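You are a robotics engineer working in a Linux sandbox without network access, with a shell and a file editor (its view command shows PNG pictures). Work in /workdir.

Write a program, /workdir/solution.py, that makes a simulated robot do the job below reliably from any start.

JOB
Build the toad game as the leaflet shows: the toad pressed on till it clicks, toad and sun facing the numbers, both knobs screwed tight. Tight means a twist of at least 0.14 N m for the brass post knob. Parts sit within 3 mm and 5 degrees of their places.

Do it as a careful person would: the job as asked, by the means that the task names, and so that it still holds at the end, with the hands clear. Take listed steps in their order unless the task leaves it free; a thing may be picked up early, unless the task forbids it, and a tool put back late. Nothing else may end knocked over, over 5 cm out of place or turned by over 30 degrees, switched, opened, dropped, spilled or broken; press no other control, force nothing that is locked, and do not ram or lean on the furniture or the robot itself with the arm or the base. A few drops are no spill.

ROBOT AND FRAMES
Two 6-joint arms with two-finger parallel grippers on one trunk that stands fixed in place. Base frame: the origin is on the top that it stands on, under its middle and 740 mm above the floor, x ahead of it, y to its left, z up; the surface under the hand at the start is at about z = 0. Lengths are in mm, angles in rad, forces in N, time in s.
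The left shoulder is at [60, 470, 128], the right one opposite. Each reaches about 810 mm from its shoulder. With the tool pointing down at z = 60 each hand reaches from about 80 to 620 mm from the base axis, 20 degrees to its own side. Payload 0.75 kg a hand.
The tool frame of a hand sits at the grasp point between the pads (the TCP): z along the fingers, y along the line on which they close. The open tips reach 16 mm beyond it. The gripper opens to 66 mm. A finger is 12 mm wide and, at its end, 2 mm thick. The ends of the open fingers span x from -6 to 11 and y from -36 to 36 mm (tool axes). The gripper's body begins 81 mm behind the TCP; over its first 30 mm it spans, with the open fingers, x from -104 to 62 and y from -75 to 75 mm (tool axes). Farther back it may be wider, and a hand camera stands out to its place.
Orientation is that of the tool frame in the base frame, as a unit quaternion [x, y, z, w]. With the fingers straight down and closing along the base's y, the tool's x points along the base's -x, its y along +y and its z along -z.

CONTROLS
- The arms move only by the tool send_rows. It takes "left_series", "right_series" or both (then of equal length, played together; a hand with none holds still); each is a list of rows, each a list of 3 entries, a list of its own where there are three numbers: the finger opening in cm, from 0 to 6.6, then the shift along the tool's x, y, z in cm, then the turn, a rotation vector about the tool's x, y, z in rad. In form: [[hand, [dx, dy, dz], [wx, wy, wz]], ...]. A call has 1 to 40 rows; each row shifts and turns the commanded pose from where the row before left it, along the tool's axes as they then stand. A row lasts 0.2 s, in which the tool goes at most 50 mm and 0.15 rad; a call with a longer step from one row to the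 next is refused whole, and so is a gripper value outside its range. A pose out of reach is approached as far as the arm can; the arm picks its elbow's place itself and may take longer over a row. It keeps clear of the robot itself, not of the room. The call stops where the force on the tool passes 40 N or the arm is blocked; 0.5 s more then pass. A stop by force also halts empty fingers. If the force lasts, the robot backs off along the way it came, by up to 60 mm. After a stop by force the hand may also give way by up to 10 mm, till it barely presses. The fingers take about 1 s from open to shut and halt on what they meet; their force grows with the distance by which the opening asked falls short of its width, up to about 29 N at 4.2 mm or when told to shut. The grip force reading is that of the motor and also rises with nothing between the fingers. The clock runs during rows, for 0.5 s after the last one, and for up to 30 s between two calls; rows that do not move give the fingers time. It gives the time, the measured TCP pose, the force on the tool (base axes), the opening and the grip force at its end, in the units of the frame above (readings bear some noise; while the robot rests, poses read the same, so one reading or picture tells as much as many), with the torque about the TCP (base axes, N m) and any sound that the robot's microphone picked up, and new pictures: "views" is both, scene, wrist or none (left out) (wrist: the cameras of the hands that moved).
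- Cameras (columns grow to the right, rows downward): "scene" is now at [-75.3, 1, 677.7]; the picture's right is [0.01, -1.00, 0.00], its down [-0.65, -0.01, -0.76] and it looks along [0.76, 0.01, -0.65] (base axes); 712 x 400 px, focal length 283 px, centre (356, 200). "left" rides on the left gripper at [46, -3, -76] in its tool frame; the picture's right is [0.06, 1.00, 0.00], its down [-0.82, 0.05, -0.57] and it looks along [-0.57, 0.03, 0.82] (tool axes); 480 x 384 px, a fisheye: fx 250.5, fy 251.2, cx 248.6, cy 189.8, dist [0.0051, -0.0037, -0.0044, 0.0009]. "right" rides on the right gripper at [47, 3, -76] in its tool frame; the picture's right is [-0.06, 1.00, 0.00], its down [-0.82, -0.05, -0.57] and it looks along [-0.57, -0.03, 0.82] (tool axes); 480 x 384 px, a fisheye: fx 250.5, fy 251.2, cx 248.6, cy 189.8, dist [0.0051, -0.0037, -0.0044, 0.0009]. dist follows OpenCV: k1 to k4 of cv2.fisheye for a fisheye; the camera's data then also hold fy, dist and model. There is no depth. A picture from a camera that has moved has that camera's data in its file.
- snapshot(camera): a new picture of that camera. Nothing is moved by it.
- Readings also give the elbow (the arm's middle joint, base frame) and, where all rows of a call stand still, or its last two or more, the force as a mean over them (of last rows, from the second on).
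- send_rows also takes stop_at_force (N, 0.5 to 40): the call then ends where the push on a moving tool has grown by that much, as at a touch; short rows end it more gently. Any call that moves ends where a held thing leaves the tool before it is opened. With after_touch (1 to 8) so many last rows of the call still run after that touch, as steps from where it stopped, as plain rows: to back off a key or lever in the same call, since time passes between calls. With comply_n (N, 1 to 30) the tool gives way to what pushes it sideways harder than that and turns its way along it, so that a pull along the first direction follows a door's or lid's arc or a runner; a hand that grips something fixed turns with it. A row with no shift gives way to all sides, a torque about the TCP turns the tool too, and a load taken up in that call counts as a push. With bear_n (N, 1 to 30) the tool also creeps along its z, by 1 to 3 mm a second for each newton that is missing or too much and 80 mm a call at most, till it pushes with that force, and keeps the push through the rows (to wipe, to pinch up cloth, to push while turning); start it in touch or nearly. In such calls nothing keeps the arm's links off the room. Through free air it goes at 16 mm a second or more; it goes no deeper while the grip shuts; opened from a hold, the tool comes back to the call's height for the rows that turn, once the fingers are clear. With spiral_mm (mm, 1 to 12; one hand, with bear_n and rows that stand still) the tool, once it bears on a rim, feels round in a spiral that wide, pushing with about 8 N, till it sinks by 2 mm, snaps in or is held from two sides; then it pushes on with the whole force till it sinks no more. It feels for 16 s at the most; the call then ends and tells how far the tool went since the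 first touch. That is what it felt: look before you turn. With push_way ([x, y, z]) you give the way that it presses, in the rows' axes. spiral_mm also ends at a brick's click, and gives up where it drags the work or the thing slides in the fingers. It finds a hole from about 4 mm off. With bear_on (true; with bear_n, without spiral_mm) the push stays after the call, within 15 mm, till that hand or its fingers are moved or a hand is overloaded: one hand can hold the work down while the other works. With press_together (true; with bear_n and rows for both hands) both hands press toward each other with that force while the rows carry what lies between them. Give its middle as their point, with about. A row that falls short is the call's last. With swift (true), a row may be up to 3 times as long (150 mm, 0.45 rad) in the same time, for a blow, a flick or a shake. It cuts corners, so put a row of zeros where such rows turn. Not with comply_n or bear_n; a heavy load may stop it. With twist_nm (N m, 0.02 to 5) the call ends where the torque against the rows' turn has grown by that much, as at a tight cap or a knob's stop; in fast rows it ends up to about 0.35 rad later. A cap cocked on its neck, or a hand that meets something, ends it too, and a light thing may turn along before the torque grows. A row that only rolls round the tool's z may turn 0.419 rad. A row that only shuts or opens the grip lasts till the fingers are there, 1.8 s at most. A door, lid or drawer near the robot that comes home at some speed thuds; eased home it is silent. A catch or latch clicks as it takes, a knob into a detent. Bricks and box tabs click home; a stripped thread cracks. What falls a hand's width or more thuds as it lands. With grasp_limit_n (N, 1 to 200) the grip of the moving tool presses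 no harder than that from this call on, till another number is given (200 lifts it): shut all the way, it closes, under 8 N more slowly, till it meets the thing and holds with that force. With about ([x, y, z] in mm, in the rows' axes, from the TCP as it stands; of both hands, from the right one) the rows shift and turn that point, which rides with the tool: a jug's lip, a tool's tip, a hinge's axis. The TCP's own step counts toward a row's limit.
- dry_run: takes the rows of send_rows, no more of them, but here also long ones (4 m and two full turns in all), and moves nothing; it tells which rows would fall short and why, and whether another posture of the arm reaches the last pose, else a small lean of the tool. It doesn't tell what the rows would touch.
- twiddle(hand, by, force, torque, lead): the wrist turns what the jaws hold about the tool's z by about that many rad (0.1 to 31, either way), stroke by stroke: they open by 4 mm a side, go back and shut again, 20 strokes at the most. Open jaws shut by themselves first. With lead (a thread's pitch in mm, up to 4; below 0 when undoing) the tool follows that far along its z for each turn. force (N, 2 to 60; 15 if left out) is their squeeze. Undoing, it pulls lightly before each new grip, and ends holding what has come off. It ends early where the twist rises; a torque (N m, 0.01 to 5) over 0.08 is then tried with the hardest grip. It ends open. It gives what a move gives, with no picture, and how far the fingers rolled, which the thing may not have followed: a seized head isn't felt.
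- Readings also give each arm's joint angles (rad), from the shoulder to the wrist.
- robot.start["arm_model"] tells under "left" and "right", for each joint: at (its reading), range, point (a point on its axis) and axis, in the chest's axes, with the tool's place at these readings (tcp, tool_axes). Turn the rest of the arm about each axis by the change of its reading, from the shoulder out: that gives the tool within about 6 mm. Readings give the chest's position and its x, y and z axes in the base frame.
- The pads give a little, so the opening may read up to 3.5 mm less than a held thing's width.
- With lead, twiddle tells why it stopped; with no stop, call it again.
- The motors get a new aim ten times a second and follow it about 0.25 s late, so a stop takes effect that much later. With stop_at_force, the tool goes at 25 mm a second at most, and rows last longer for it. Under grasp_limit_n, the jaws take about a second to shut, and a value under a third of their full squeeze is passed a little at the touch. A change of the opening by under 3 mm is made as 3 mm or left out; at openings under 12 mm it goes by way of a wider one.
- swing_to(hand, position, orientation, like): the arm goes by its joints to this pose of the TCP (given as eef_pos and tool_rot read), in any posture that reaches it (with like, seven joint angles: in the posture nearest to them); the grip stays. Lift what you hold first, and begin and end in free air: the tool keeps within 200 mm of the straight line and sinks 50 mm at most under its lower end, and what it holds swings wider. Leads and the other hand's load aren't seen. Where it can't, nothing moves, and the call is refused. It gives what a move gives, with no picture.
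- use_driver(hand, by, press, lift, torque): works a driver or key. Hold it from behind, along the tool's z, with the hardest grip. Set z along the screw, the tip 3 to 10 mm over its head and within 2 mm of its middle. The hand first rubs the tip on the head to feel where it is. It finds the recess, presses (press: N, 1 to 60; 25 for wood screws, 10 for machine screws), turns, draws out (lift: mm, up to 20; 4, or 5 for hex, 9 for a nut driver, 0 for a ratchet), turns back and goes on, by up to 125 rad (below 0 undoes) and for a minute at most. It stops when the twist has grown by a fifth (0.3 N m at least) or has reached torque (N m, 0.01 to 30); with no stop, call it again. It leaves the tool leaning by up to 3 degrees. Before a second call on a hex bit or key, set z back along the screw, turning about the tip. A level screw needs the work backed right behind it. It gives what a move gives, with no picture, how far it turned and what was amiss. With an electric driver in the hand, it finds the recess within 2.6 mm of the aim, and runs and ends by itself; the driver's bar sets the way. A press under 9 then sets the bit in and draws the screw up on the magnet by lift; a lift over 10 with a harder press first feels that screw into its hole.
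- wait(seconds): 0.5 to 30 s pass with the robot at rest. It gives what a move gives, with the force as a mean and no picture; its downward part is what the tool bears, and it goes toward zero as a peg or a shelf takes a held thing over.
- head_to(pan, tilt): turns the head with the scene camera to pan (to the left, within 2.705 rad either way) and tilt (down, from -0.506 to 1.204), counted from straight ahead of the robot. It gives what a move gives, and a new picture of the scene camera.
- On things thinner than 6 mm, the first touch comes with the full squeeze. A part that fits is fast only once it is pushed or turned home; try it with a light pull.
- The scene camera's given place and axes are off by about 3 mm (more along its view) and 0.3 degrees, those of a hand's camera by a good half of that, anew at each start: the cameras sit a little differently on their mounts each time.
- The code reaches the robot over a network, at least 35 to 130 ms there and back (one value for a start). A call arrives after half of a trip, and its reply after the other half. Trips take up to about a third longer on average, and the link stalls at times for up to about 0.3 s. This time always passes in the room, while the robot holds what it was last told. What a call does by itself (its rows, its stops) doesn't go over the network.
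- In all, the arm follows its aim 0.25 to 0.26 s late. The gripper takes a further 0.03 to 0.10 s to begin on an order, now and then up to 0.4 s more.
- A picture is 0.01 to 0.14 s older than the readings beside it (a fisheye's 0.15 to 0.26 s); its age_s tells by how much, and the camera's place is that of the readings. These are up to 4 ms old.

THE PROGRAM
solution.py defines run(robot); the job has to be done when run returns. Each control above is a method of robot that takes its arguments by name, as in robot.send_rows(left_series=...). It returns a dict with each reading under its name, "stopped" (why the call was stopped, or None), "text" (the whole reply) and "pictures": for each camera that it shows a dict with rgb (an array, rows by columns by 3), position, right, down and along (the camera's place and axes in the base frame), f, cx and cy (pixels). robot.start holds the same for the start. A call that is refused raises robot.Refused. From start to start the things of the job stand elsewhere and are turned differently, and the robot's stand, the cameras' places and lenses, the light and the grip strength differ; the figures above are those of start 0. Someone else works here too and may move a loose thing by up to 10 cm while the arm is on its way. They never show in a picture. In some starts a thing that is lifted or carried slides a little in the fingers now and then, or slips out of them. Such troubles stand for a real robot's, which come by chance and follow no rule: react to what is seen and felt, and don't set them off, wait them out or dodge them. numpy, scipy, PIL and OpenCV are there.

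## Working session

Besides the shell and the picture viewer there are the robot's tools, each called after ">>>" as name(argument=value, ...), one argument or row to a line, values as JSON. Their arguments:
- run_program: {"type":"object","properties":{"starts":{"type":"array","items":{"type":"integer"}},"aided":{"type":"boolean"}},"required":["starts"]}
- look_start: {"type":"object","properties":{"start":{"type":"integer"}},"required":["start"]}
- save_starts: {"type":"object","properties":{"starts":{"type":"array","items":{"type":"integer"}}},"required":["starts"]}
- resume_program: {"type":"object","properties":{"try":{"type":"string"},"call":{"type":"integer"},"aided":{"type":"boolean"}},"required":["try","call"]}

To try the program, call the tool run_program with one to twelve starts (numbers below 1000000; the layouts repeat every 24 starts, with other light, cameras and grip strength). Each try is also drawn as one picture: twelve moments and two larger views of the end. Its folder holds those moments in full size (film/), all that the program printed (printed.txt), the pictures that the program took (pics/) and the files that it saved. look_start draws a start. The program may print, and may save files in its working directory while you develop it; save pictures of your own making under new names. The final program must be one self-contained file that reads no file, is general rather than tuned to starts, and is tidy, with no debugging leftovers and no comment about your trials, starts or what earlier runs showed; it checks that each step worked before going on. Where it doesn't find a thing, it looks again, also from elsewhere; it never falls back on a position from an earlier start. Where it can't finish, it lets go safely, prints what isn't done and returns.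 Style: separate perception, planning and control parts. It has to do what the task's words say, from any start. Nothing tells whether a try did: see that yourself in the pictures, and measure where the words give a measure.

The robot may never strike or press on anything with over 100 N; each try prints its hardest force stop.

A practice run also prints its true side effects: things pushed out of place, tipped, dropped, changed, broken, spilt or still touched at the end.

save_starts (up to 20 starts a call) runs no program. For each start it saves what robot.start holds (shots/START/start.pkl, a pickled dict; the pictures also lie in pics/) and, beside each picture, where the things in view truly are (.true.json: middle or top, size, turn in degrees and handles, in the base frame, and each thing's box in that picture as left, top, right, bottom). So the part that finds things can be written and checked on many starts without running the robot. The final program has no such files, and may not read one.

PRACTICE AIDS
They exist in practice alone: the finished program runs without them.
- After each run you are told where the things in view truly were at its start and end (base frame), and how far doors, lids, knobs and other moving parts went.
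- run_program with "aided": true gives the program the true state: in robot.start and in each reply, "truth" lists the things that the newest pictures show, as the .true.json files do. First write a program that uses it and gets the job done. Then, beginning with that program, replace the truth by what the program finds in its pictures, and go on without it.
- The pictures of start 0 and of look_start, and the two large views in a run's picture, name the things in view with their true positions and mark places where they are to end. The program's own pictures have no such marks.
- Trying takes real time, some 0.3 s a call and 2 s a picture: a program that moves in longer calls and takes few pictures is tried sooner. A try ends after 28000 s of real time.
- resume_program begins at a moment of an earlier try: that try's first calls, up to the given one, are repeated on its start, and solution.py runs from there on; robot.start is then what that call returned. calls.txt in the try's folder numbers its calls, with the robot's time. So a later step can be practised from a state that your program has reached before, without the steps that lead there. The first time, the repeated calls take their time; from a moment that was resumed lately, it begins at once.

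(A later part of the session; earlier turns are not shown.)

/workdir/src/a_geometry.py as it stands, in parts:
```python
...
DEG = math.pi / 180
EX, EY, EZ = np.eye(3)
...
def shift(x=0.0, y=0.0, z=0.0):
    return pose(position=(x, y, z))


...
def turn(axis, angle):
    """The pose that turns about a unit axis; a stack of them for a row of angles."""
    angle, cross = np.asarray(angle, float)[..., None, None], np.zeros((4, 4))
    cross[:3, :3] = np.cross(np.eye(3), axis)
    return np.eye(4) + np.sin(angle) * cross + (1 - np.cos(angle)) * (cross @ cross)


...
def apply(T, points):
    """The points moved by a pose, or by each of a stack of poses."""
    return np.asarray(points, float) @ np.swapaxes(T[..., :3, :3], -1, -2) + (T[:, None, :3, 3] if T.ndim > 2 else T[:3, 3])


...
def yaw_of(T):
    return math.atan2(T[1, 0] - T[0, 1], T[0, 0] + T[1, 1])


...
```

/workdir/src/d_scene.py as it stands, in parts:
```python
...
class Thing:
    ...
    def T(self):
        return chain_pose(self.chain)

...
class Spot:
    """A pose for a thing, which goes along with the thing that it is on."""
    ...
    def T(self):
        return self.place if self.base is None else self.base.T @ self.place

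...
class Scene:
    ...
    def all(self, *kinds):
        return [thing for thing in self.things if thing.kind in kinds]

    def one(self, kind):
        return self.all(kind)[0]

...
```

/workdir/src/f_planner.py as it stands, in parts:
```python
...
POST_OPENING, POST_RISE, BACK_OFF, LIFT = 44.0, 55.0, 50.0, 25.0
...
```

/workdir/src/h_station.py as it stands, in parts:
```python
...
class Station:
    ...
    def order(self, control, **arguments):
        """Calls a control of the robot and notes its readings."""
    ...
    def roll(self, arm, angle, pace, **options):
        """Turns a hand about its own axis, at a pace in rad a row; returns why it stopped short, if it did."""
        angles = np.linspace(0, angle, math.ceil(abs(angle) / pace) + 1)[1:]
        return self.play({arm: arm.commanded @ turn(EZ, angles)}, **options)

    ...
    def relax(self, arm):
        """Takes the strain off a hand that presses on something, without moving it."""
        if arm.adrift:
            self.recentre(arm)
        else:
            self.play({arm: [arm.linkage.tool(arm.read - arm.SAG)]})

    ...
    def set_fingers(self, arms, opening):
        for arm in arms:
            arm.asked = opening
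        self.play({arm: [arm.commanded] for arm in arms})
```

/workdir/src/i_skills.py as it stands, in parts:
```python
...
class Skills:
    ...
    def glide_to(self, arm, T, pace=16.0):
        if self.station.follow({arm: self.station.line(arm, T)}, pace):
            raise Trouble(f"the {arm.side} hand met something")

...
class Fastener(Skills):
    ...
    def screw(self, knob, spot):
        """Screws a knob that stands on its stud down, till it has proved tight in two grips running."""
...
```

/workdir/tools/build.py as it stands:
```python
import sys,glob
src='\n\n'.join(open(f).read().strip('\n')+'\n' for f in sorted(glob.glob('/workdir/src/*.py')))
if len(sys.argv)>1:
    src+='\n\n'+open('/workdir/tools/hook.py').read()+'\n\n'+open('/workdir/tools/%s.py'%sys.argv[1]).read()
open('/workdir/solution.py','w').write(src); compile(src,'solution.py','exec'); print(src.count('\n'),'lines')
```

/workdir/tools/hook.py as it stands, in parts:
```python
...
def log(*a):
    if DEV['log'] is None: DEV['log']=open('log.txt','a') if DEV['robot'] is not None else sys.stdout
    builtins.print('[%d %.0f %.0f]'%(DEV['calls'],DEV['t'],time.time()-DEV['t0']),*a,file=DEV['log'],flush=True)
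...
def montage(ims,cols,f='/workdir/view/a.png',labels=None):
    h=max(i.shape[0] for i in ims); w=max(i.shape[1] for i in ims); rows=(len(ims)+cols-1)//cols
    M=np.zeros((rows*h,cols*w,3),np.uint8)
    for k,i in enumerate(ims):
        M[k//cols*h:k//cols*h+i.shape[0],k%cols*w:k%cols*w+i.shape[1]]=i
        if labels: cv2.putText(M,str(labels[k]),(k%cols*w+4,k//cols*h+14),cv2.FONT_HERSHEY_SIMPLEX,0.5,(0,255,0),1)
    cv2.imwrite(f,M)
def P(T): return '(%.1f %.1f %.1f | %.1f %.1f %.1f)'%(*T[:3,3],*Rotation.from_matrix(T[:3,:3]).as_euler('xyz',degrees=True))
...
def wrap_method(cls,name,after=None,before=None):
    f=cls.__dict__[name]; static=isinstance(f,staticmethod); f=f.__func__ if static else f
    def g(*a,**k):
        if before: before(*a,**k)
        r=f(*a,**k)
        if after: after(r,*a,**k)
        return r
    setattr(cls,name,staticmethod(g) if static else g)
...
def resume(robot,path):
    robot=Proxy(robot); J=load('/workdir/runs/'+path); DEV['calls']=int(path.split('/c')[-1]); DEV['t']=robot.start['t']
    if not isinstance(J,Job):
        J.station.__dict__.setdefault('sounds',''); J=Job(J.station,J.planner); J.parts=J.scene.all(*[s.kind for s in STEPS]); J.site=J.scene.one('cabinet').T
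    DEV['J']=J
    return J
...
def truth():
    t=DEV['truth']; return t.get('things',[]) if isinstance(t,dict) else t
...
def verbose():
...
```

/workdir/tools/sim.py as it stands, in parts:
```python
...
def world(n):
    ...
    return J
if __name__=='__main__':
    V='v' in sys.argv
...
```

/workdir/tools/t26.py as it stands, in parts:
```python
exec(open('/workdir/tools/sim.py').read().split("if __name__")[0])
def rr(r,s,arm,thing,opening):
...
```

```bash
cd /workdir; cut -c1-210 runs/035_start0/log.txt
```

```text
[758 1029 0] ===== build_in knob
[758 1029 0] CHECKPOINT
[759 1029 1] table [('cabinet', 0.93), ('deck tray', 0.96), ('leaflet', 0.73), ('board tray', 0.94)]
[759 1029 4] ROUTE knob right rest 16.1 pad[ 2  2 13] lean40 w25 (425.0 95.0 66.0 | 0.0 0.0 -90.0) None
[759 1029 4] ROUTE knob right fit 3.8 pad[-3  0 12] lean0 w25 (334.4 -111.7 106.0 | 0.0 -0.0 30.7) None
[759 1029 6] ROUTE knob right rest 16.0 pad[ 1  2 13] lean40 w25 (425.0 95.0 66.0 | 0.0 0.0 -90.0) None
[759 1029 6] ROUTE knob right fit 2.0 pad[-2  2 12] lean0 w25 (334.4 -111.7 106.0 | 0.0 -0.0 30.7) None
[759 1029 7] ROUTE knob right fit 2.0 pad[-2  2 12] lean0 w25 (334.4 -111.7 106.0 | 0.0 -0.0 30.7) None
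[763 1042 18] sight knob True [0.85 0.93] (499.4 -455.4 0.0 | -0.0 -0.0 -0.1) 
[766 1045 21] sight knob True [0.85 0.93] (498.2 -454.8 0.0 | 0.0 -0.0 -0.3) 
[770 1049 25] fingers 0 [25.6]
[773 1051 29] sight knob True [0.87 0.91] (500.7 -457.0 24.1 | 0.5 0.1 -0.4) 
[773 1051 31] ROUTE knob right rest 9.6 pad[-4  5 13] lean0 w26 (455.0 -370.0 5.0 | 0.0 0.0 -30.0) None
[776 1057 38] sight knob True [0.81 0.86] (454.4 -369.4 32.5 | 0.0 -0.7 -30.0) 
[779 1060 42] lowered (-0.22 0.51 -2.62 | 0.05 0.24 0.33) [-1.7  0.2  8.5]
[782 1064 45] ROUTE knob right fit 2.0 pad[-3  0 12] lean0 w25 (334.4 -111.7 106.0 | 0.0 0.0 30.7) None
[786 1069 49] sight knob True [0.8 0.9] (458.6 -369.7 5.0 | 0.0 -0.0 -30.5) 
[789 1072 52] sight knob True [0.78 0.91] (458.4 -369.8 5.0 | -0.0 -0.0 -30.6) 
[791 1074 54] fingers 0 [24.4]
[794 1077 58] sight knob True [0.83 0.88] (459.0 -369.9 30.1 | 0.0 -1.1 -30.6) 
[794 1077 59] ROUTE knob right fit 0.7 pad[-3  0 11] lean1 w24 (334.4 -111.7 106.0 | 0.0 0.0 30.7) None
[797 1082 66] sight knob True [0.83 0.97] (333.5 -110.4 134.0 | -0.1 2.0 30.7) 
[804 1090 83] in hand (2.49 -0.16 0.09 | 0.82 -1.66 -0.28)
[804 1090 83] sight knob True [0.64 0.94] (334.1 -110.6 134.4 | -0.5 2.6 30.2) 
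[804 1090 83] observed 3 x 0.8..1.2 y 1.1..1.2 z 28.4..28.4 (1.00 0.27 -2.94 | 1.53 2.83 0.53) [0.79 0.81]
[811 1098 95] watch x 0.6..0.6 y -0.2..-0.1 z 16.2..16.2 | x 0.5..0.9 y -0.2..-0.2 z 14.6..14.7 [0.65 0.95]
[816 1103 104] watch x -0.3..-0.3 y 0.1..0.1 z 15.3..15.3 | x -0.4..-0.1 y -0.6..-0.5 z 15.4..15.4 [0.75 0.95]
[817 1105 109] lowered (0.54 0.09 -2.54 | -0.10 -0.41 -0.36) [-5.8 -6.   1.2]
[821 1107 117] watch x -0.6..-0.5 y 0.1..0.1 z 7.5..7.5 | x -0.0..0.2 y -0.0..0.0 z 6.7..6.7 [0.75 0.96]
[822 1109 121] lowered (0.18 0.61 -4.00 | 0.02 -0.47 -0.11) [3.9 5.2 3.4]
[822 1109 121] INSERTED knob x -0.4..-0.4 y 0.5..0.5 z 7.0..7.0
[831 1127 146] fingers 0 [24.4]
[836 1135 169] stroke False 7.3 False
[836 1135 169]   true knob [621.0, -445.0, 9.0] -131.0 0 [0.0, 19.0] believed (622.6 -444.6 0.0 | 0.0 0.0 0.0) [ 623. -445.    9.]
[836 1135 169]   true knob [333.0, -113.0, 120.0] 176.0 0 [111.0, 130.0] believed (333.8 -111.1 113.4 | -0.0 0.0 30.8) [ 334. -111.  123.]
[841 1141 177] fingers 0 [24.0]
[846 1149 199] stroke False 6.2 False
[846 1149 199]   true knob [621.0, -445.0, 9.0] -131.0 0 [0.0, 19.0] believed (622.6 -444.6 0.0 | 0.0 0.0 0.0) [ 623. -445.    9.]
[846 1149 199]   true knob [333.0, -113.0, 120.0] -104.0 0 [110.0, 129.0] believed (334.1 -111.6 112.2 | 0.0 0.0 30.9) [ 334. -112.  121.]
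[852 1156 209] fingers 0 [24.4]
[856 1163 230] stroke False 5.1 False
[856 1163 230]   true knob [621.0, -445.0, 9.0] -131.0 0 [0.0, 19.0] believed (622.6 -444.6 0.0 | 0.0 0.0 0.0) [ 623. -445.    9.]
[856 1163 230]   true knob [335.0, -113.0, 119.0] -16.0 0 [110.0, 128.0] believed (333.9 -111.4 111.1 | 0.0 0.0 30.8) [ 334. -111.  120.]
[862 1170 239] fingers 0 [25.2]
[866 1177 257] stroke False 4.3 False
[866 1177 257]   true knob [621.0, -445.0, 9.0] -131.0 0 [0.0, 19.0] believed (622.6 -444.6 0.0 | 0.0 0.0 0.0) [ 623. -445.    9.]
[866 1177 257]   true knob [335.0, -113.0, 118.0] 75.0 0 [109.0, 127.0] believed (335.3 -111.7 110.3 | 0.0 0.0 31.1) [ 335. -112.  120.]
[871 1183 264] fingers 0 [25.2]
[875 1190 278] stroke False 3.7 False
[875 1190 278]   true knob [621.0, -445.0, 9.0] -131.0 0 [0.0, 19.0] believed (622.6 -444.6 0.0 | 0.0 0.0 0.0) [ 623. -445.    9.]
[875 1190 278]   true knob [335.0, -114.0, 117.0] 163.0 0 [108.0, 127.0] believed (335.5 -112.1 109.7 | 0.0 0.0 31.1) [ 336. -112.  119.]
[881 1197 285] fingers 0 [25.6]
[885 1204 307] stroke False 3.0 False
[885 1204 307]   true knob [621.0, -445.0, 9.0] -131.0 0 [0.0, 19.0] believed (622.6 -444.6 0.0 | 0.0 0.0 0.0) [ 623. -445.    9.]
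[885 1204 307]   true knob [335.0, -115.0, 117.0] -104.0 0 [107.0, 126.0] believed (335.6 -112.6 109.0 | 0.0 0.0 31.2) [ 336. -113.  118.]
[890 1210 315] fingers 0 [25.0]
[894 1222 350] stroke False 2.2 False
[894 1222 350]   true knob [621.0, -445.0, 9.0] -131.0 0 [0.0, 19.0] believed (622.6 -444.6 0.0 | 0.0 0.0 0.0) [ 623. -445.    9.]
[894 1222 350]   true knob [335.0, -115.0, 116.0] -14.0 0 [107.0, 125.0] believed (335.4 -113.3 108.2 | 0.0 0.0 31.2) [ 335. -113.  118.]
[900 1229 358] fingers 0 [25.2]
[902 1235 378] REPLY send_rows stopped in row 20 (right hand): the torque grew by the amount asked; the commanded pose is now the measured one | ["right joints allow a turn about the tool's z of: [2.793, -3.142
[906 1238 385] tighten True 0.21
[908 1240 387] stroke True 1.4 False
[908 1240 387]   true knob [621.0, -445.0, 9.0] -131.0 0 [0.0, 19.0] believed (622.6 -444.6 0.0 | 0.0 0.0 0.0) [ 623. -445.    9.]
[908 1240 387]   true knob [335.0, -115.0, 115.0] -161.0 0 [106.0, 125.0] believed (335.4 -113.9 107.4 | 0.0 0.0 31.3) [ 335. -114.  117.]
[914 1246 394] fingers 0 [25.8]
[916 1248 398] REPLY send_rows stopped in row 3 (right hand): the torque grew by the amount asked; the commanded pose is now the measured one | ["right joints allow a turn about the tool's z of: [5.585, -0.524]
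[921 1252 407] tighten True 0.25
[923 1254 410] stroke True 1.1 True
[923 1254 410]   true knob [621.0, -445.0, 9.0] -131.0 0 [0.0, 19.0] believed (622.6 -444.6 0.0 | 0.0 0.0 0.0) [ 623. -445.    9.]
[923 1254 410]   true knob [335.0, -115.0, 115.0] -167.0 0 [106.0, 125.0] believed (335.3 -113.9 107.1 | 0.0 0.0 31.3) [ 335. -114.  116.]
[926 1257 413] ===== build_in knob
[926 1257 413] CHECKPOINT
[928 1258 415] table [('cabinet', 0.95), ('deck tray', 0.95), ('leaflet', 0.72), ('board tray', 0.94)]
[928 1258 417] ROUTE knob right rest 16.0 pad[ 2  2 13] lean40 w25 (425.0 95.0 66.0 | 0.0 0.0 -90.0) None
[933 1275 429] sight knob True [0.87 0.85] (623.5 -444.1 -0.0 | -0.0 0.0 -0.1) 
[936 1278 432] sight knob True [0.88 0.86] (622.8 -444.2 0.0 | -0.0 0.0 -0.1) 
[939 1281 435] fingers 0 [25.6]
[942 1283 438] sight knob True [0.9  0.89] (621.0 -443.5 23.1 | 3.0 -2.1 -0.1) 
[942 1283 440] ROUTE knob right rest 15.9 pad[ 3  3 13] lean36 w26 (425.0 95.0 66.0 | 0.0 0.0 45.0) None
[945 1292 452] sight knob True [0.87 0.91] (421.8 97.2 92.6 | 0.9 -0.4 45.6) 
[947 1295 457] lowered (1.32 1.21 -1.84 | -0.09 0.43 0.52) [1.9 0.9 5.2]
[950 1298 464] ROUTE knob left fit 2.8 pad[-3 -1 12] lean0 w25 (329.7 134.8 106.0 | 0.0 0.0 -28.8) None
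[955 1311 472] sight knob True [0.75 0.85] (425.5 95.6 66.0 | -0.1 0.2 44.5) 
[958 1314 475] sight knob True [0.73 0.82] (424.9 95.3 66.1 | -0.1 0.2 44.6) 
[962 1318 480] fingers 0 [24.0]
[965 1320 486] sight knob True [0.81 0.8 ] (423.3 96.0 88.3 | 1.8 -2.5 44.6) 
[965 1320 486] ROUTE knob left fit 1.1 pad[-3 -1 10] lean3 w24 (328.7 133.9 106.0 | -0.0 -0.0 -58.8) None
[968 1327 496] sight knob True [0.76 0.93] (328.7 131.5 136.3 | -1.1 1.9 -59.0) 
[975 1337 517] in hand (2.27 1.20 -1.56 | 3.23 -1.86 0.00)
[975 1337 518] sight knob True [0.76 0.91] (329.3 132.3 136.7 | 0.6 2.4 -59.3) 
[975 1337 518] observed 3 x 2.9..3.3 y -2.1..-2.0 z 30.7..30.7 (0.49 -0.01 -2.02 | 0.09 1.94 0.42) [0.86 0.82]
[982 1345 531] watch x -0.4..-0.4 y -0.1..-0.1 z 13.7..13.7 | x -0.9..-0.4 y -0.1..0.1 z 13.3..13.3 [0.67 0.94]
[989 1351 541] watch x 0.2..0.2 y -0.1..-0.1 z 14.4..14.4 | x -0.3..-0.2 y -0.4..-0.3 z 14.9..14.9 [0.75 0.87]
[990 1354 545] lowered (-0.09 0.33 -2.81 | -0.03 -0.00 0.23) [ 4.1 -6.   1.8]
[994 1356 553] watch x -0.3..-0.3 y 0.3..0.4 z 7.8..7.8 | x -0.1..-0.1 y 0.2..0.3 z 6.8..6.8 [0.67 0.9 ]
[995 1358 558] lowered (-0.25 0.01 -3.58 | -0.01 -0.06 0.34) [-1.7  1.5  9.1]
[995 1358 558] INSERTED knob x -0.0..-0.0 y 0.2..0.2 z 6.6..6.6
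[1004 1374 582] fingers 0 [24.6]
[1009 1381 603] stroke False 6.7 False
[1009 1381 603]   true knob [329.0, 133.0, 120.0] 160.0 0 [111.0, 130.0] believed (329.6 134.7 112.7 | -0.0 0.0 -58.6) [330. 135. 122.]
[1009 1381 603]   true knob [335.0, -116.0, 115.0] -167.0 0 [106.0, 125.0] believed (335.3 -114.3 106.0 | 0.0 -0.0 31.4) [ 335. -114.  115.]
[1013 1386 610] fingers 0 [24.6]
[1018 1395 638] stroke False 6.2 False
[1018 1395 638]   true knob [330.0, 133.0, 120.0] -114.0 0 [110.0, 129.0] believed (329.5 134.6 112.2 | 0.0 0.0 -58.7) [329. 135. 122.]
[1018 1395 638]   true knob [335.0, -116.0, 115.0] -167.0 0 [106.0, 125.0] believed (334.9 -114.5 106.0 | 0.0 -0.0 31.3) [ 335. -114.  115.]
[1023 1402 647] fingers 0 [25.0]
[1027 1409 669] stroke False 5.5 False
[1027 1409 669]   true knob [330.0, 133.0, 119.0] -24.0 0 [110.0, 128.0] believed (329.4 134.5 111.5 | 0.0 0.0 -58.7) [329. 135. 121.]
[1027 1409 669]   true knob [335.0, -116.0, 115.0] -167.0 0 [106.0, 125.0] believed (335.0 -114.6 106.0 | 0.0 -0.0 31.3) [ 335. -115.  115.]
[1033 1416 678] fingers 0 [24.4]
[1037 1422 696] stroke False 4.7 False
[1037 1422 696]   true knob [329.0, 133.0, 118.0] 63.0 0 [109.0, 127.0] believed (329.5 134.3 110.7 | 0.0 0.0 -58.6) [329. 134. 120.]
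[1037 1422 696]   true knob [335.0, -116.0, 115.0] -167.0 0 [106.0, 125.0] believed (335.3 -114.8 106.0 | 0.0 -0.0 31.4) [ 335. -115.  115.]
[1042 1429 705] fingers 0 [25.2]
[1046 1436 725] stroke False 3.7 False
[1046 1436 725]   true knob [330.0, 132.0, 117.0] 153.0 0 [108.0, 127.0] believed (329.1 134.3 109.7 | 0.0 0.0 -58.6) [329. 134. 119.]
[1046 1436 725]   true knob [336.0, -117.0, 115.0] -167.0 0 [106.0, 125.0] believed (334.9 -114.7 106.0 | 0.0 -0.0 31.4) [ 335. -115.  115.]
[1051 1442 732] fingers 0 [25.6]
[1055 1453 763] stroke False 3.0 False
[1055 1453 763]   true knob [330.0, 132.0, 117.0] -119.0 0 [107.0, 126.0] believed (329.6 133.4 109.0 | 0.0 0.0 -58.6) [330. 133. 118.]
[1055 1453 763]   true knob [336.0, -117.0, 115.0] -167.0 0 [106.0, 125.0] believed (335.6 -115.7 106.0 | 0.0 -0.0 31.4) [ 336. -116.  115.]
[1059 1458 770] fingers 0 [25.2]
[1063 1471 811] stroke False 2.4 False
[1063 1471 811]   true knob [329.0, 131.0, 116.0] -27.0 0 [107.0, 125.0] believed (329.6 133.1 108.4 | -0.0 0.0 -58.5) [330. 133. 118.]
[1063 1471 811]   true knob [336.0, -118.0, 115.0] -167.0 0 [106.0, 125.0] believed (335.9 -116.0 106.0 | 0.0 -0.0 31.5) [ 336. -116.  115.]
[1069 1478 820] fingers 0 [25.2]
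[1071 1485 842] REPLY send_rows stopped in row 21 (left hand): the torque grew by the amount asked; the commanded pose is now the measured one | ["left joints allow a turn about the tool's z of: [2.793, -3.142]
[1075 1488 851] tighten True 0.24
[1077 1490 854] stroke True 1.5 False
[1077 1490 854]   true knob [329.0, 131.0, 115.0] -177.0 0 [106.0, 125.0] believed (328.7 132.2 107.5 | 0.0 0.0 -58.3) [329. 132. 117.]
[1077 1490 854]   true knob [336.0, -118.0, 115.0] -167.0 0 [106.0, 125.0] believed (336.0 -116.8 106.0 | 0.0 -0.0 31.7) [ 336. -117.  115.]
[1083 1496 862] fingers 0 [25.8]
[1085 1498 866] REPLY send_rows stopped in row 3 (left hand): the torque grew by the amount asked; the commanded pose is now the measured one | ["left joints allow a turn about the tool's z of: [5.585, -0.524]"
[1089 1501 874] tighten True 0.25
[1091 1502 877] stroke True 1.2 True
[1091 1502 877]   true knob [329.0, 131.0, 115.0] 178.0 0 [106.0, 125.0] believed (328.7 132.5 107.2 | 0.0 0.0 -58.3) [329. 132. 116.]
[1091 1502 877]   true knob [336.0, -118.0, 115.0] -167.0 0 [106.0, 125.0] believed (335.9 -116.6 106.0 | 0.0 -0.0 31.7) [ 336. -117.  115.]
[1094 1506 880] ===== clear_hands ()
[1094 1506 880] CHECKPOINT
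[1095 1510 883] PRINT open {} calls 1095 t 1510 real 883
```

View /workdir/runs/035_start0/film.png

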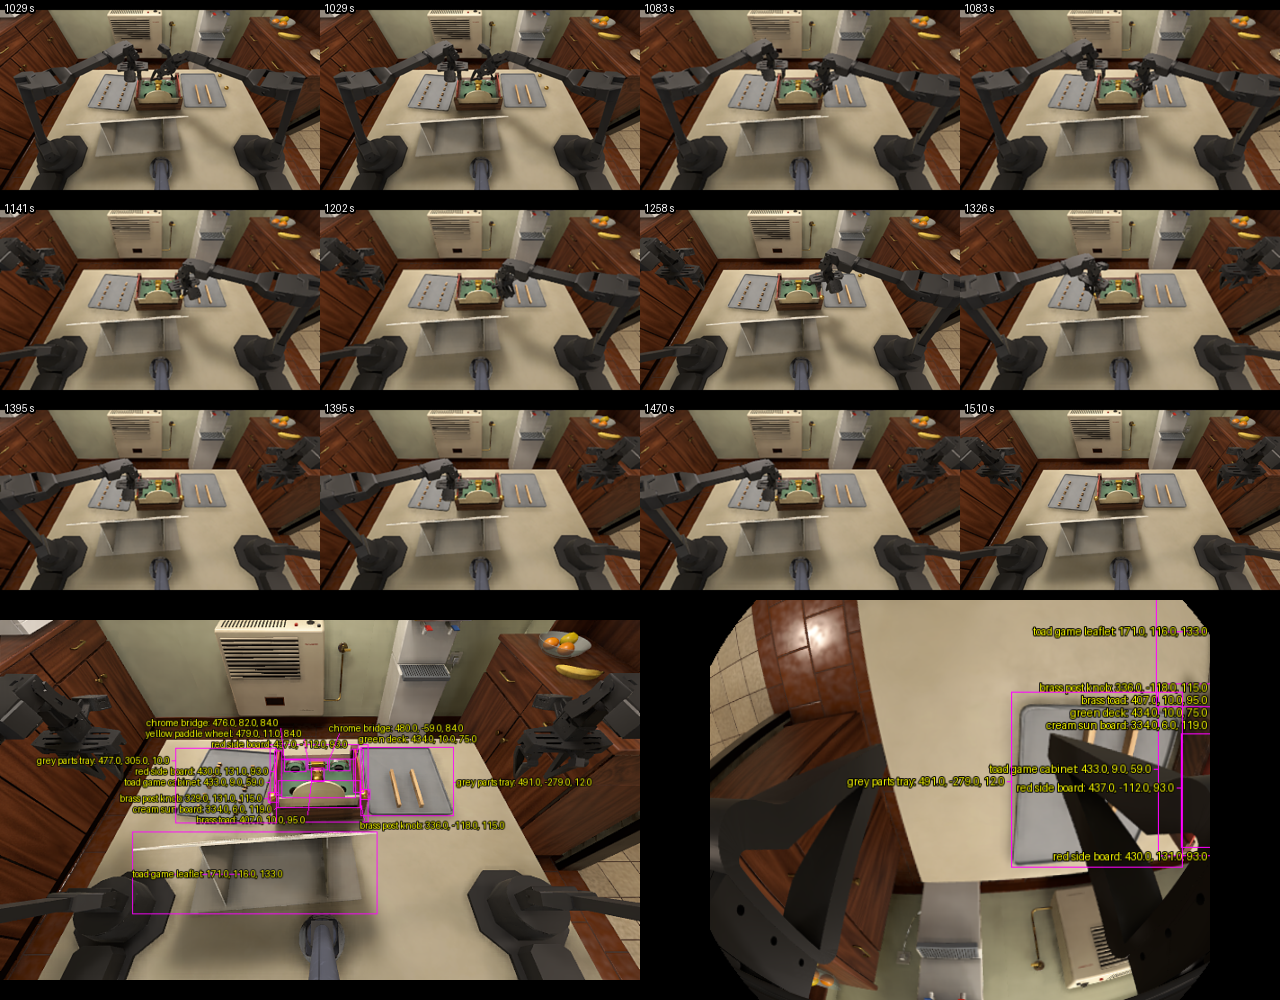

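```bash
cd /workdir; grep -n "step\|wait\|recentred\|rolled\|truth" runs/033_start0/log.txt | tail -45 | cut -c1-230
```

```text
4:[873 1290 11] truth [([433.0, 13.0, 59.0], 91.0, 0, [0.0, 117.0]), ([334.0, -113.0, 119.0], 18.0, 0, [109.0, 128.0])]
8:[878 1302 41] rolled (0.7 0.6 21.3 | -179.8 0.3 -8.1) lag [ 2. 19.  9.  2. -2. -2.] 25.2 -0.00 [-1.6, 0.4, -7.8]
13:[882 1307 47] truth [([432.0, 13.0, 59.0], 91.0, 0, [0.0, 117.0]), ([334.0, -113.0, 118.0], 71.0, 0, [109.0, 127.0])]
17:[885 1317 70] rolled (0.5 -0.1 22.0 | -179.7 0.4 -8.6) lag [-1. 20.  8.  6.  1. -3.] 26.0 0.02 [0.5, 0.6, -0.8]
22:[889 1322 76] truth [([433.0, 13.0, 59.0], 91.0, 0, [0.0, 117.0]), ([334.0, -113.0, 117.0], 128.0, 0, [108.0, 126.0])]
26:[894 1333 105] rolled (1.4 0.2 20.2 | -179.5 -0.1 -9.5) lag [ 4. 20.  9.  2. -2. -2.] 24.2 0.00 [1.1, 2.4, -6.3]
31:[898 1338 111] truth [([432.0, 13.0, 59.0], 91.0, 0, [0.0, 117.0]), ([334.0, -113.0, 116.0], -168.0, 0, [107.0, 125.0])]
37:[902 1349 141] rolled (1.3 1.0 20.3 | -179.6 -0.2 14.0) lag [0. 0. 0. 0. 0. 0.] 24.4 -0.13 [-0.2, -0.3, 0.1]
38:[903 1350 145] wait (1.4 1.0 20.3 | -179.6 -0.2 14.0) lag [ 0.  0. -0. -0.  0.  0.] 24.4 -0.13 [-0.6, -1.2, 1.3]
39:[904 1350 147] recentred (1.4 1.0 20.3 | -179.6 -0.2 14.0) lag [ 0. 19.  8.  0.  1.  0.] 24.4 -0.02 [-1.4, -1.2, 0.0]
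40:[906 1352 151] truth [([432.0, 13.0, 59.0], 91.0, 0, [0.0, 117.0]), ([334.0, -113.0, 115.0], -94.0, 0, [106.0, 125.0])]
42:[907 1352 153] step (1.4 1.0 20.3 | -179.6 -0.2 14.0) lag [  0.  19.   8.   0.   1. -30.] 24.4 0.21 [1.6, 2.8, 1.1]
43:[908 1353 155] step (1.4 0.9 20.3 | -179.6 -0.2 12.4) lag [ -0.  19.   8.  -0.   1. -32.] 24.4 0.31 [1.9, 1.9, 1.1]
44:[909 1354 157] step (1.4 0.9 20.3 | -179.6 -0.2 10.4) lag [ -0.  19.   8.  -0.   1. -27.] 24.4 0.28 [4.2, 3.9, 1.3]
45:[910 1355 160] step (1.4 0.9 20.3 | -179.6 -0.2 9.6) lag [ -1.  19.   8.   2.   1. -45.] 24.4 0.33 [3.7, 3.1, 1.7]
46:[911 1356 162] step (1.8 0.9 20.3 | -179.6 -0.2 7.9) lag [ -0.  20.   7.   1.   1. -44.] 24.4 0.35 [3.1, 2.3, 1.0]
47:[913 1357 166] truth [([432.0, 13.0, 59.0], 91.0, 0, [0.0, 117.0]), ([334.0, -113.0, 115.0], -99.0, 0, [106.0, 125.0])]
48:[914 1357 169] step (2.1 1.0 20.4 | -179.8 -0.1 6.2) lag [  2.  19.   7.  -3.  -1. -41.] 24.4 0.35 [4.2, 3.6, -0.7]
49:[915 1358 171] step (2.3 1.0 20.4 | -179.8 -0.3 5.0) lag [  2.  18.   9.  -1.  -4. -51.] 24.4 0.39 [3.7, 2.5, 1.0]
50:[916 1359 173] step (2.4 1.0 20.5 | -179.8 -0.3 3.1) lag [  2.  18.   8.  -2.  -3. -46.] 24.6 0.36 [0.3, 0.5, -0.8]
51:[917 1360 176] step (2.7 1.1 20.6 | -179.9 -0.2 1.3) lag [  3.  19.   7.  -2.  -3. -45.] 24.6 0.35 [1.3, 1.3, -1.2]
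52:[918 1360 179] step (3.1 1.4 20.7 | -179.8 -0.3 -0.5) lag [  3.  19.   7.  -0.  -3. -44.] 24.8 0.36 [0.2, 1.0, -1.4]
53:[920 1362 182] truth [([432.0, 13.0, 59.0], 91.0, 0, [0.0, 117.0]), ([333.0, -113.0, 115.0], -99.0, 0, [106.0, 125.0])]
54:[921 1362 185] step (3.5 1.4 20.5 | -179.6 -0.3 -2.5) lag [  3.  21.   4.   2.  -1. -40.] 24.6 0.29 [3.0, 4.2, 0.0]
55:[922 1363 188] step (4.0 1.2 20.5 | -179.8 -0.5 -5.1) lag [  3.  20.   6.   1.  -6. -23.] 24.4 0.19 [3.2, 5.9, -0.4]
56:[923 1364 191] step (4.2 0.8 20.5 | -179.9 -0.5 -7.7) lag [ 3. 20.  6.  0. -8. -8.] 23.6 0.01 [4.0, 4.2, -0.2]
57:[924 1365 194] step (4.5 0.6 20.5 | -179.9 -0.7 -9.2) lag [  3.  20.   6.   1. -11. -12.] 23.4 0.06 [3.5, 4.8, -1.2]
58:[925 1366 196] step (4.6 0.5 20.5 | -179.8 -0.7 -10.8) lag [  2.  20.   6.   3. -11. -15.] 23.2 0.06 [2.7, 2.5, -0.8]
59:[927 1367 200] truth [([432.0, 12.0, 59.0], 91.0, 0, [0.0, 117.0]), ([332.0, -113.0, 115.0], -99.0, 0, [106.0, 125.0])]
60:[928 1368 204] step (4.7 0.3 20.7 | -179.9 -0.7 -14.2) lag [  3.  20.   4.   0. -10. -15.] 22.4 0.05 [2.1, 3.8, -0.8]
61:[929 1369 208] step (5.2 -0.0 20.9 | -180.0 -0.7 -17.3) lag [  4.  21.   3.  -1. -11. -20.] 22.0 0.14 [5.0, 7.1, -0.5]
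62:[930 1370 211] step (5.5 -0.3 21.0 | -179.8 -1.0 -20.4) lag [  3.  20.   4.   1. -14. -27.] 21.6 0.24 [5.5, 7.2, 0.3]
63:[931 1371 214] step (5.7 -0.4 21.1 | -179.8 -1.0 -23.2) lag [  3.  20.   3.   1. -14. -38.] 21.4 0.32 [3.8, 4.8, 0.1]
64:[932 1372 217] step (5.9 -0.3 21.3 | -179.7 -1.0 -26.7) lag [  3.  20.   3.   2. -15. -36.] 20.6 0.30 [5.8, 7.9, -0.8]
65:[934 1373 221] truth [([430.0, 10.0, 59.0], 90.0, 0, [0.0, 117.0]), ([331.0, -115.0, 115.0], -99.0, 0, [106.0, 125.0])]
66:[935 1374 224] step (5.9 -0.2 21.3 | -179.7 -1.0 -26.9) lag [  3.  20.   4.   2. -15. -93.] 20.8 0.54 [3.2, 4.4, -0.7]
67:[936 1375 227] step (5.8 -0.2 21.3 | -179.3 -1.0 -27.3) lag [  -0.   20.    3.    9.  -13. 6133.] 20.8 0.49 [4.6, 9.7, 0.4]
69:[937 1377 232] step (6.5 0.1 22.5 | -178.1 -1.2 -31.2) lag [0. 0. 0. 0. 0. 0.] 0.0 0.02 [-1.3, -1.3, 0.4]
70:[938 1378 234] step (6.1 -0.7 22.4 | -178.0 -1.2 -31.3) lag [ -3.   0.   0.   2.  -1. -62.] 0.0 0.07 [0.4, 1.0, 0.4]
71:[939 1379 237] step (5.0 -2.2 22.4 | -177.0 -1.4 -32.2) lag [ -14.   -1.    1.   20.   -2. 6161.] 0.0 0.00 [1.9, 2.7, 1.5]
72:[941 1380 241] truth [([427.0, 5.0, 59.0], 91.0, 0, [0.0, 117.0]), ([328.0, -121.0, 115.0], -98.0, 0, [106.0, 125.0])]
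74:[944 1382 244] truth [([427.0, 5.0, 59.0], 91.0, 0, [0.0, 117.0]), ([328.0, -121.0, 115.0], -98.0, 0, [106.0, 125.0])]
```

```bash
cd /workdir; cat > tools/x_k3.py <<'EOF'
verbose()
@guarded
def run(robot):
    J=resume(robot,'035_start0/c926'); sc=J.scene; st=J.station; L,R=st.arms
    k=[t for t in sc.all('knob') if t.link.pinned][0]; spot=Spot(sc.one('cabinet'),k.T)
    def show(r,s,name,**kw):
        t=[x for x in truth() if 'knob' in x['name'] and x['centre'][2]>50]
        if R.opening<30: log(name,'twist %.2f'%R.twist,'hand %.1f'%(yaw_of(R.T@turn(EY,math.pi))/DEG),t and t[0]['yaw'],R.opening)
    wrap_method(Station,'order',show)
    J.fastener.screw(k,spot)
    J.fitter.glide_to(R,R.T@shift(z=BACK_OFF)); st.roll(R,2.0,0.3); st.set_fingers([R],0); st.relax(R); log('UNDO')
    for i in range(16): st.roll(R,-0.012,0.03)
    log('REDO'); st.relax(R)
    for i in range(22): st.roll(R,0.012,0.03)
    st.relax(R); st.order('wait',seconds=3)
EOF
python3 tools/build.py x_k3
```

```text
2740 lines
```

>>> resume_program(
  try="035_start0",
  call=926,
  aided=true,
)

```text
start 0: the program ran to its end; ended at 1336 s after 79 calls; force stops 0; side effects: sapo case is still touched; sapo knob is still touched; picture: runs/036_start0/film.png
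truly, at the start (base frame, mm): toad game cabinet middle [525.0, 2.0, 59.0], turned 90.0 degrees; cream sun board middle [357.0, 319.0, 58.0], turned 83.0 degrees; red side board middle [402.0, 314.0, 32.0], turned 83.0 degrees; red side board middle [448.0, 309.0, 32.0], turned 83.0 degrees; pale divider middle [494.0, 303.0, 28.0], turned 83.0 degrees; pale divider middle [539.0, 298.0, 28.0], turned 83.0 degrees; green deck middle [433.0, -282.0, 40.0], turned 89.0 degrees; yellow paddle wheel middle [578.0, -283.0, 16.0], turned 89.0 degrees; chrome bridge middle [585.0, 232.0, 23.0], turned 83.0 degrees; chrome bridge middle [627.0, 351.0, 22.0], turned -53.0 degrees; brass toad middle [582.0, -202.0, 34.0], turned 89.0 degrees; brass post knob middle [498.0, -455.0, 9.0], turned 142.0 degrees; brass post knob middle [621.0, -445.0, 9.0], turned -131.0 degrees; toad game leaflet middle [171.0, 116.0, 133.0], turned 94.0 degrees; grey parts tray middle [483.0, -283.0, 12.0], turned 89.0 degrees; grey parts tray middle [478.0, 305.0, 10.0], turned 83.0 degrees
truly, at the end (base frame, mm): toad game cabinet middle [433.0, 11.0, 59.0], turned 91.0 degrees; cream sun board middle [334.0, 9.0, 119.0], turned 91.0 degrees; red side board middle [434.0, -111.0, 93.0], turned 1.0 degrees; red side board middle [431.0, 133.0, 93.0], turned -179.0 degrees; pale divider middle [431.0, 46.0, 33.0], turned -179.0 degrees; pale divider middle [433.0, -23.0, 33.0], turned 1.0 degrees; green deck middle [433.0, 12.0, 75.0], turned 91.0 degrees; yellow paddle wheel middle [479.0, 13.0, 84.0], turned 91.0 degrees; chrome bridge middle [480.0, -57.0, 84.0], turned 91.0 degrees; chrome bridge middle [477.0, 83.0, 84.0], turned -89.0 degrees; brass toad middle [407.0, 12.0,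 95.0], turned 91.0 degrees; brass post knob middle [335.0, -115.0, 115.0], turned -173.0 degrees; grey parts tray middle [491.0, -279.0, 12.0], turned 90.0 degrees; toad game leaflet middle [171.0, 116.0, 133.0], turned 94.0 degrees; grey parts tray middle [477.0, 305.0, 10.0], turned 83.0 degrees
```

```bash
cd /workdir; cut -c1-120 runs/036_start0/log.txt | grep -v "true knob"
```

```text
[936 1271 407] send_rows twist 0.09 hand -156.2 -167.0 25.2
[936 1271 407] fingers 0 [25.2]
[937 1272 409] send_rows twist 0.07 hand -156.0 -167.0 25.2
[938 1273 411] REPLY send_rows stopped in row 2 (right hand): the torque grew by the amount asked; the commanded pose is
[938 1273 411] send_rows twist -0.06 hand -157.7 -173.0 24.6
[939 1274 413] swing_to twist -0.02 hand -157.5 -173.0 24.4
[940 1274 415] send_rows twist 0.22 hand -157.7 -173.0 24.4
[941 1275 417] send_rows twist 0.34 hand -158.7 -173.0 24.6
[941 1275 417] tighten True 0.34
[942 1276 419] send_rows twist 0.02 hand -158.7 -173.0 24.6
[943 1277 421] stroke True 0.1 False
[949 1282 428] send_rows twist -0.02 hand -153.3 -173.0 24.2
[949 1282 428] fingers 0 [24.2]
[950 1282 430] send_rows twist 0.01 hand -153.3 -173.0 24.2
[951 1284 434] REPLY send_rows stopped in row 3 (right hand): the torque grew by the amount asked; the commanded pose is
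[951 1284 434] send_rows twist 0.01 hand -153.4 -173.0 24.2
[952 1284 437] swing_to twist 0.03 hand -153.4 -173.0 24.2
[953 1285 439] send_rows twist 0.21 hand -153.4 -173.0 24.2
[954 1286 442] send_rows twist 0.51 hand -153.7 -173.0 24.2
[955 1287 444] send_rows twist 0.53 hand -154.8 -173.0 24.4
[955 1287 444] tighten True 0.53
[956 1287 447] send_rows twist 0.02 hand -154.8 -173.0 24.4
[957 1288 448] stroke True 0.1 True
[963 1301 471] send_rows twist 0.10 hand 91.1 -173.0 27.2
[963 1301 471] fingers 0 [27.2]
[964 1302 473] send_rows twist 0.07 hand 91.4 -173.0 27.2
[964 1302 473] UNDO
[965 1302 475] send_rows twist 0.05 hand 91.9 -173.0 27.2
[966 1303 477] send_rows twist 0.00 hand 92.6 -173.0 27.2
[967 1304 480] send_rows twist 0.01 hand 93.0 -173.0 27.2
[968 1305 482] send_rows twist -0.02 hand 93.5 -173.0 27.2
[969 1306 484] send_rows twist 0.01 hand 94.6 -173.0 27.2
[970 1306 487] send_rows twist -0.05 hand 94.8 -173.0 27.2
[971 1307 489] send_rows twist -0.11 hand 95.1 -173.0 27.2
[972 1308 491] send_rows twist -0.25 hand 95.1 -173.0 27.2
[973 1309 494] send_rows twist -0.26 hand 95.6 -173.0 27.2
[974 1309 496] send_rows twist -0.21 hand 96.4 -173.0 27.2
[975 1310 498] send_rows twist -0.24 hand 97.0 -173.0 27.2
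[976 1311 500] send_rows twist -0.28 hand 97.3 -173.0 27.2
[977 1312 502] send_rows twist -0.29 hand 98.4 -173.0 27.0
[978 1312 504] send_rows twist -0.31 hand 99.0 -173.0 27.0
[979 1313 506] send_rows twist -0.28 hand 99.5 -173.0 27.0
[980 1314 508] send_rows twist -0.24 hand 100.4 -173.0 26.8
[980 1314 508] REDO
[981 1315 511] send_rows twist -0.01 hand 100.4 -173.0 26.8
[982 1316 513] send_rows twist 0.08 hand 100.4 -173.0 26.8
[983 1316 515] send_rows twist 0.13 hand 100.1 -173.0 26.8
[984 1317 517] send_rows twist 0.14 hand 99.7 -173.0 26.8
[985 1318 519] send_rows twist 0.13 hand 98.9 -173.0 27.0
[986 1319 522] send_rows twist 0.12 hand 98.2 -173.0 27.0
[987 1319 524] send_rows twist 0.11 hand 97.1 -173.0 27.2
[988 1320 526] send_rows twist 0.09 hand 96.4 -173.0 27.2
[989 1321 528] send_rows twist 0.03 hand 95.3 -173.0 27.2
[990 1322 530] send_rows twist 0.08 hand 94.7 -173.0 27.2
[991 1322 533] send_rows twist 0.10 hand 94.0 -173.0 27.2
[992 1323 535] send_rows twist 0.04 hand 93.2 -173.0 27.2
[993 1324 537] send_rows twist 0.06 hand 92.5 -173.0 27.2
[994 1325 539] send_rows twist 0.12 hand 92.1 -173.0 27.2
[995 1326 541] send_rows twist 0.11 hand 91.7 -173.0 27.2
[996 1326 544] send_rows twist 0.17 hand 91.3 -173.0 27.2
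[997 1327 546] send_rows twist 0.19 hand 90.9 -173.0 27.2
[998 1328 548] send_rows twist 0.26 hand 90.4 -173.0 27.2
[999 1329 550] send_rows twist 0.35 hand 90.1 -173.0 27.2
[1000 1329 552] send_rows twist 0.30 hand 89.5 -173.0 27.4
[1001 1330 554] send_rows twist 0.33 hand 89.1 -173.0 27.6
[1002 1331 556] send_rows twist 0.31 hand 88.3 -173.0 27.6
[1003 1332 559] send_rows twist 0.31 hand 87.4 -173.0 27.6
[1004 1332 561] send_rows twist 0.21 hand 88.6 -173.0 27.6
[1005 1336 570] wait twist 0.22 hand 88.6 -173.0 27.6
```

```bash
cd /workdir; cat tools/plot.py | head -30; cat > tools/t27.py <<'EOF'
exec(open('/workdir/tools/sim.py').read().split("if __name__")[0])
def plan(J,label='',track=None,s=0.55):
    im=np.full((int(720*s),int(1200*s),3),255,np.uint8); px=lambda p:np.round(np.c_[(600-p[:,1])*s,(780-p[:,0])*s]).astype(np.int32)
    for y in (470,-470):
        for r in (588,685): cv2.circle(im,tuple(px(np.array([[60,y]]))[0].tolist()),int(r*s),(225,225,225),1)
    for t in J.scene.things:
        for so in t.shape.solids: cv2.polylines(im,[cv2.convexHull(px(apply(t.T,so.corners)))],True,(0,0,200) if t.kind=='cabinet' else (0,0,0),1)
    for T in [J.site]+([] if track is None else list(track[::4])): cv2.polylines(im,[px(apply(T,[(134,110,0),(134,-110,0),(-134,-110,0),(-134,110,0)]))],True,(0,180,0),1)
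    cv2.putText(im,str(label),(4,14),0,0.5,(200,0,0),1); return im
if __name__=='__main__':
    ims=[]
    for n in map(int,sys.argv[1:]):
        J,R=world(n); ims.append(plan(J,'%d %s'%(n,P(J.scene.one('cabinet').T))))
    montage(ims,3)
EOF
python3 tools/t27.py 1 2 9 10 7 20 4 16 18
```

```text
import numpy as np,cv2
COL=[(0,0,0),(0,0,255),(255,0,0),(0,150,0),(200,0,200),(0,160,200)]
def plot(series,w=310,h=230,title=''):
    im=np.full((h,w,3),255,np.uint8); lo=min(np.min(s) for s in series); hi=max(np.max(s) for s in series)+1e-9
    st=10**np.floor(np.log10((hi-lo)/2)); st*=2 if (hi-lo)/st>10 else 1
    Y=lambda v:int(h-6-(v-lo)/(hi-lo)*(h-14))
    for v in np.arange(np.ceil(lo/st)*st,hi,st): cv2.line(im,(22,Y(v)),(w,Y(v)),(220,220,220),1); cv2.putText(im,'%g'%round(v,4),(0,Y(v)+3),0,.3,(0,0,0),1)
    for s,c in zip(series,COL):
        P=[(int(24+i*(w-28)/max(len(s)-1,1)),Y(v)) for i,v in enumerate(s)]
        cv2.polylines(im,[np.array(P)],False,c,1); [cv2.circle(im,p,1,c,-1) for p in P]
    cv2.putText(im,title,(30,10),0,.35,(0,0,0),1)
    return im
def grid(ims,cols,f='/workdir/view/a.png'):
    while len(ims)%cols: ims.append(ims[0]*0)
    cv2.imwrite(f,np.vstack([np.hstack(ims[i:i+cols]) for i in range(0,len(ims),cols)]))
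```

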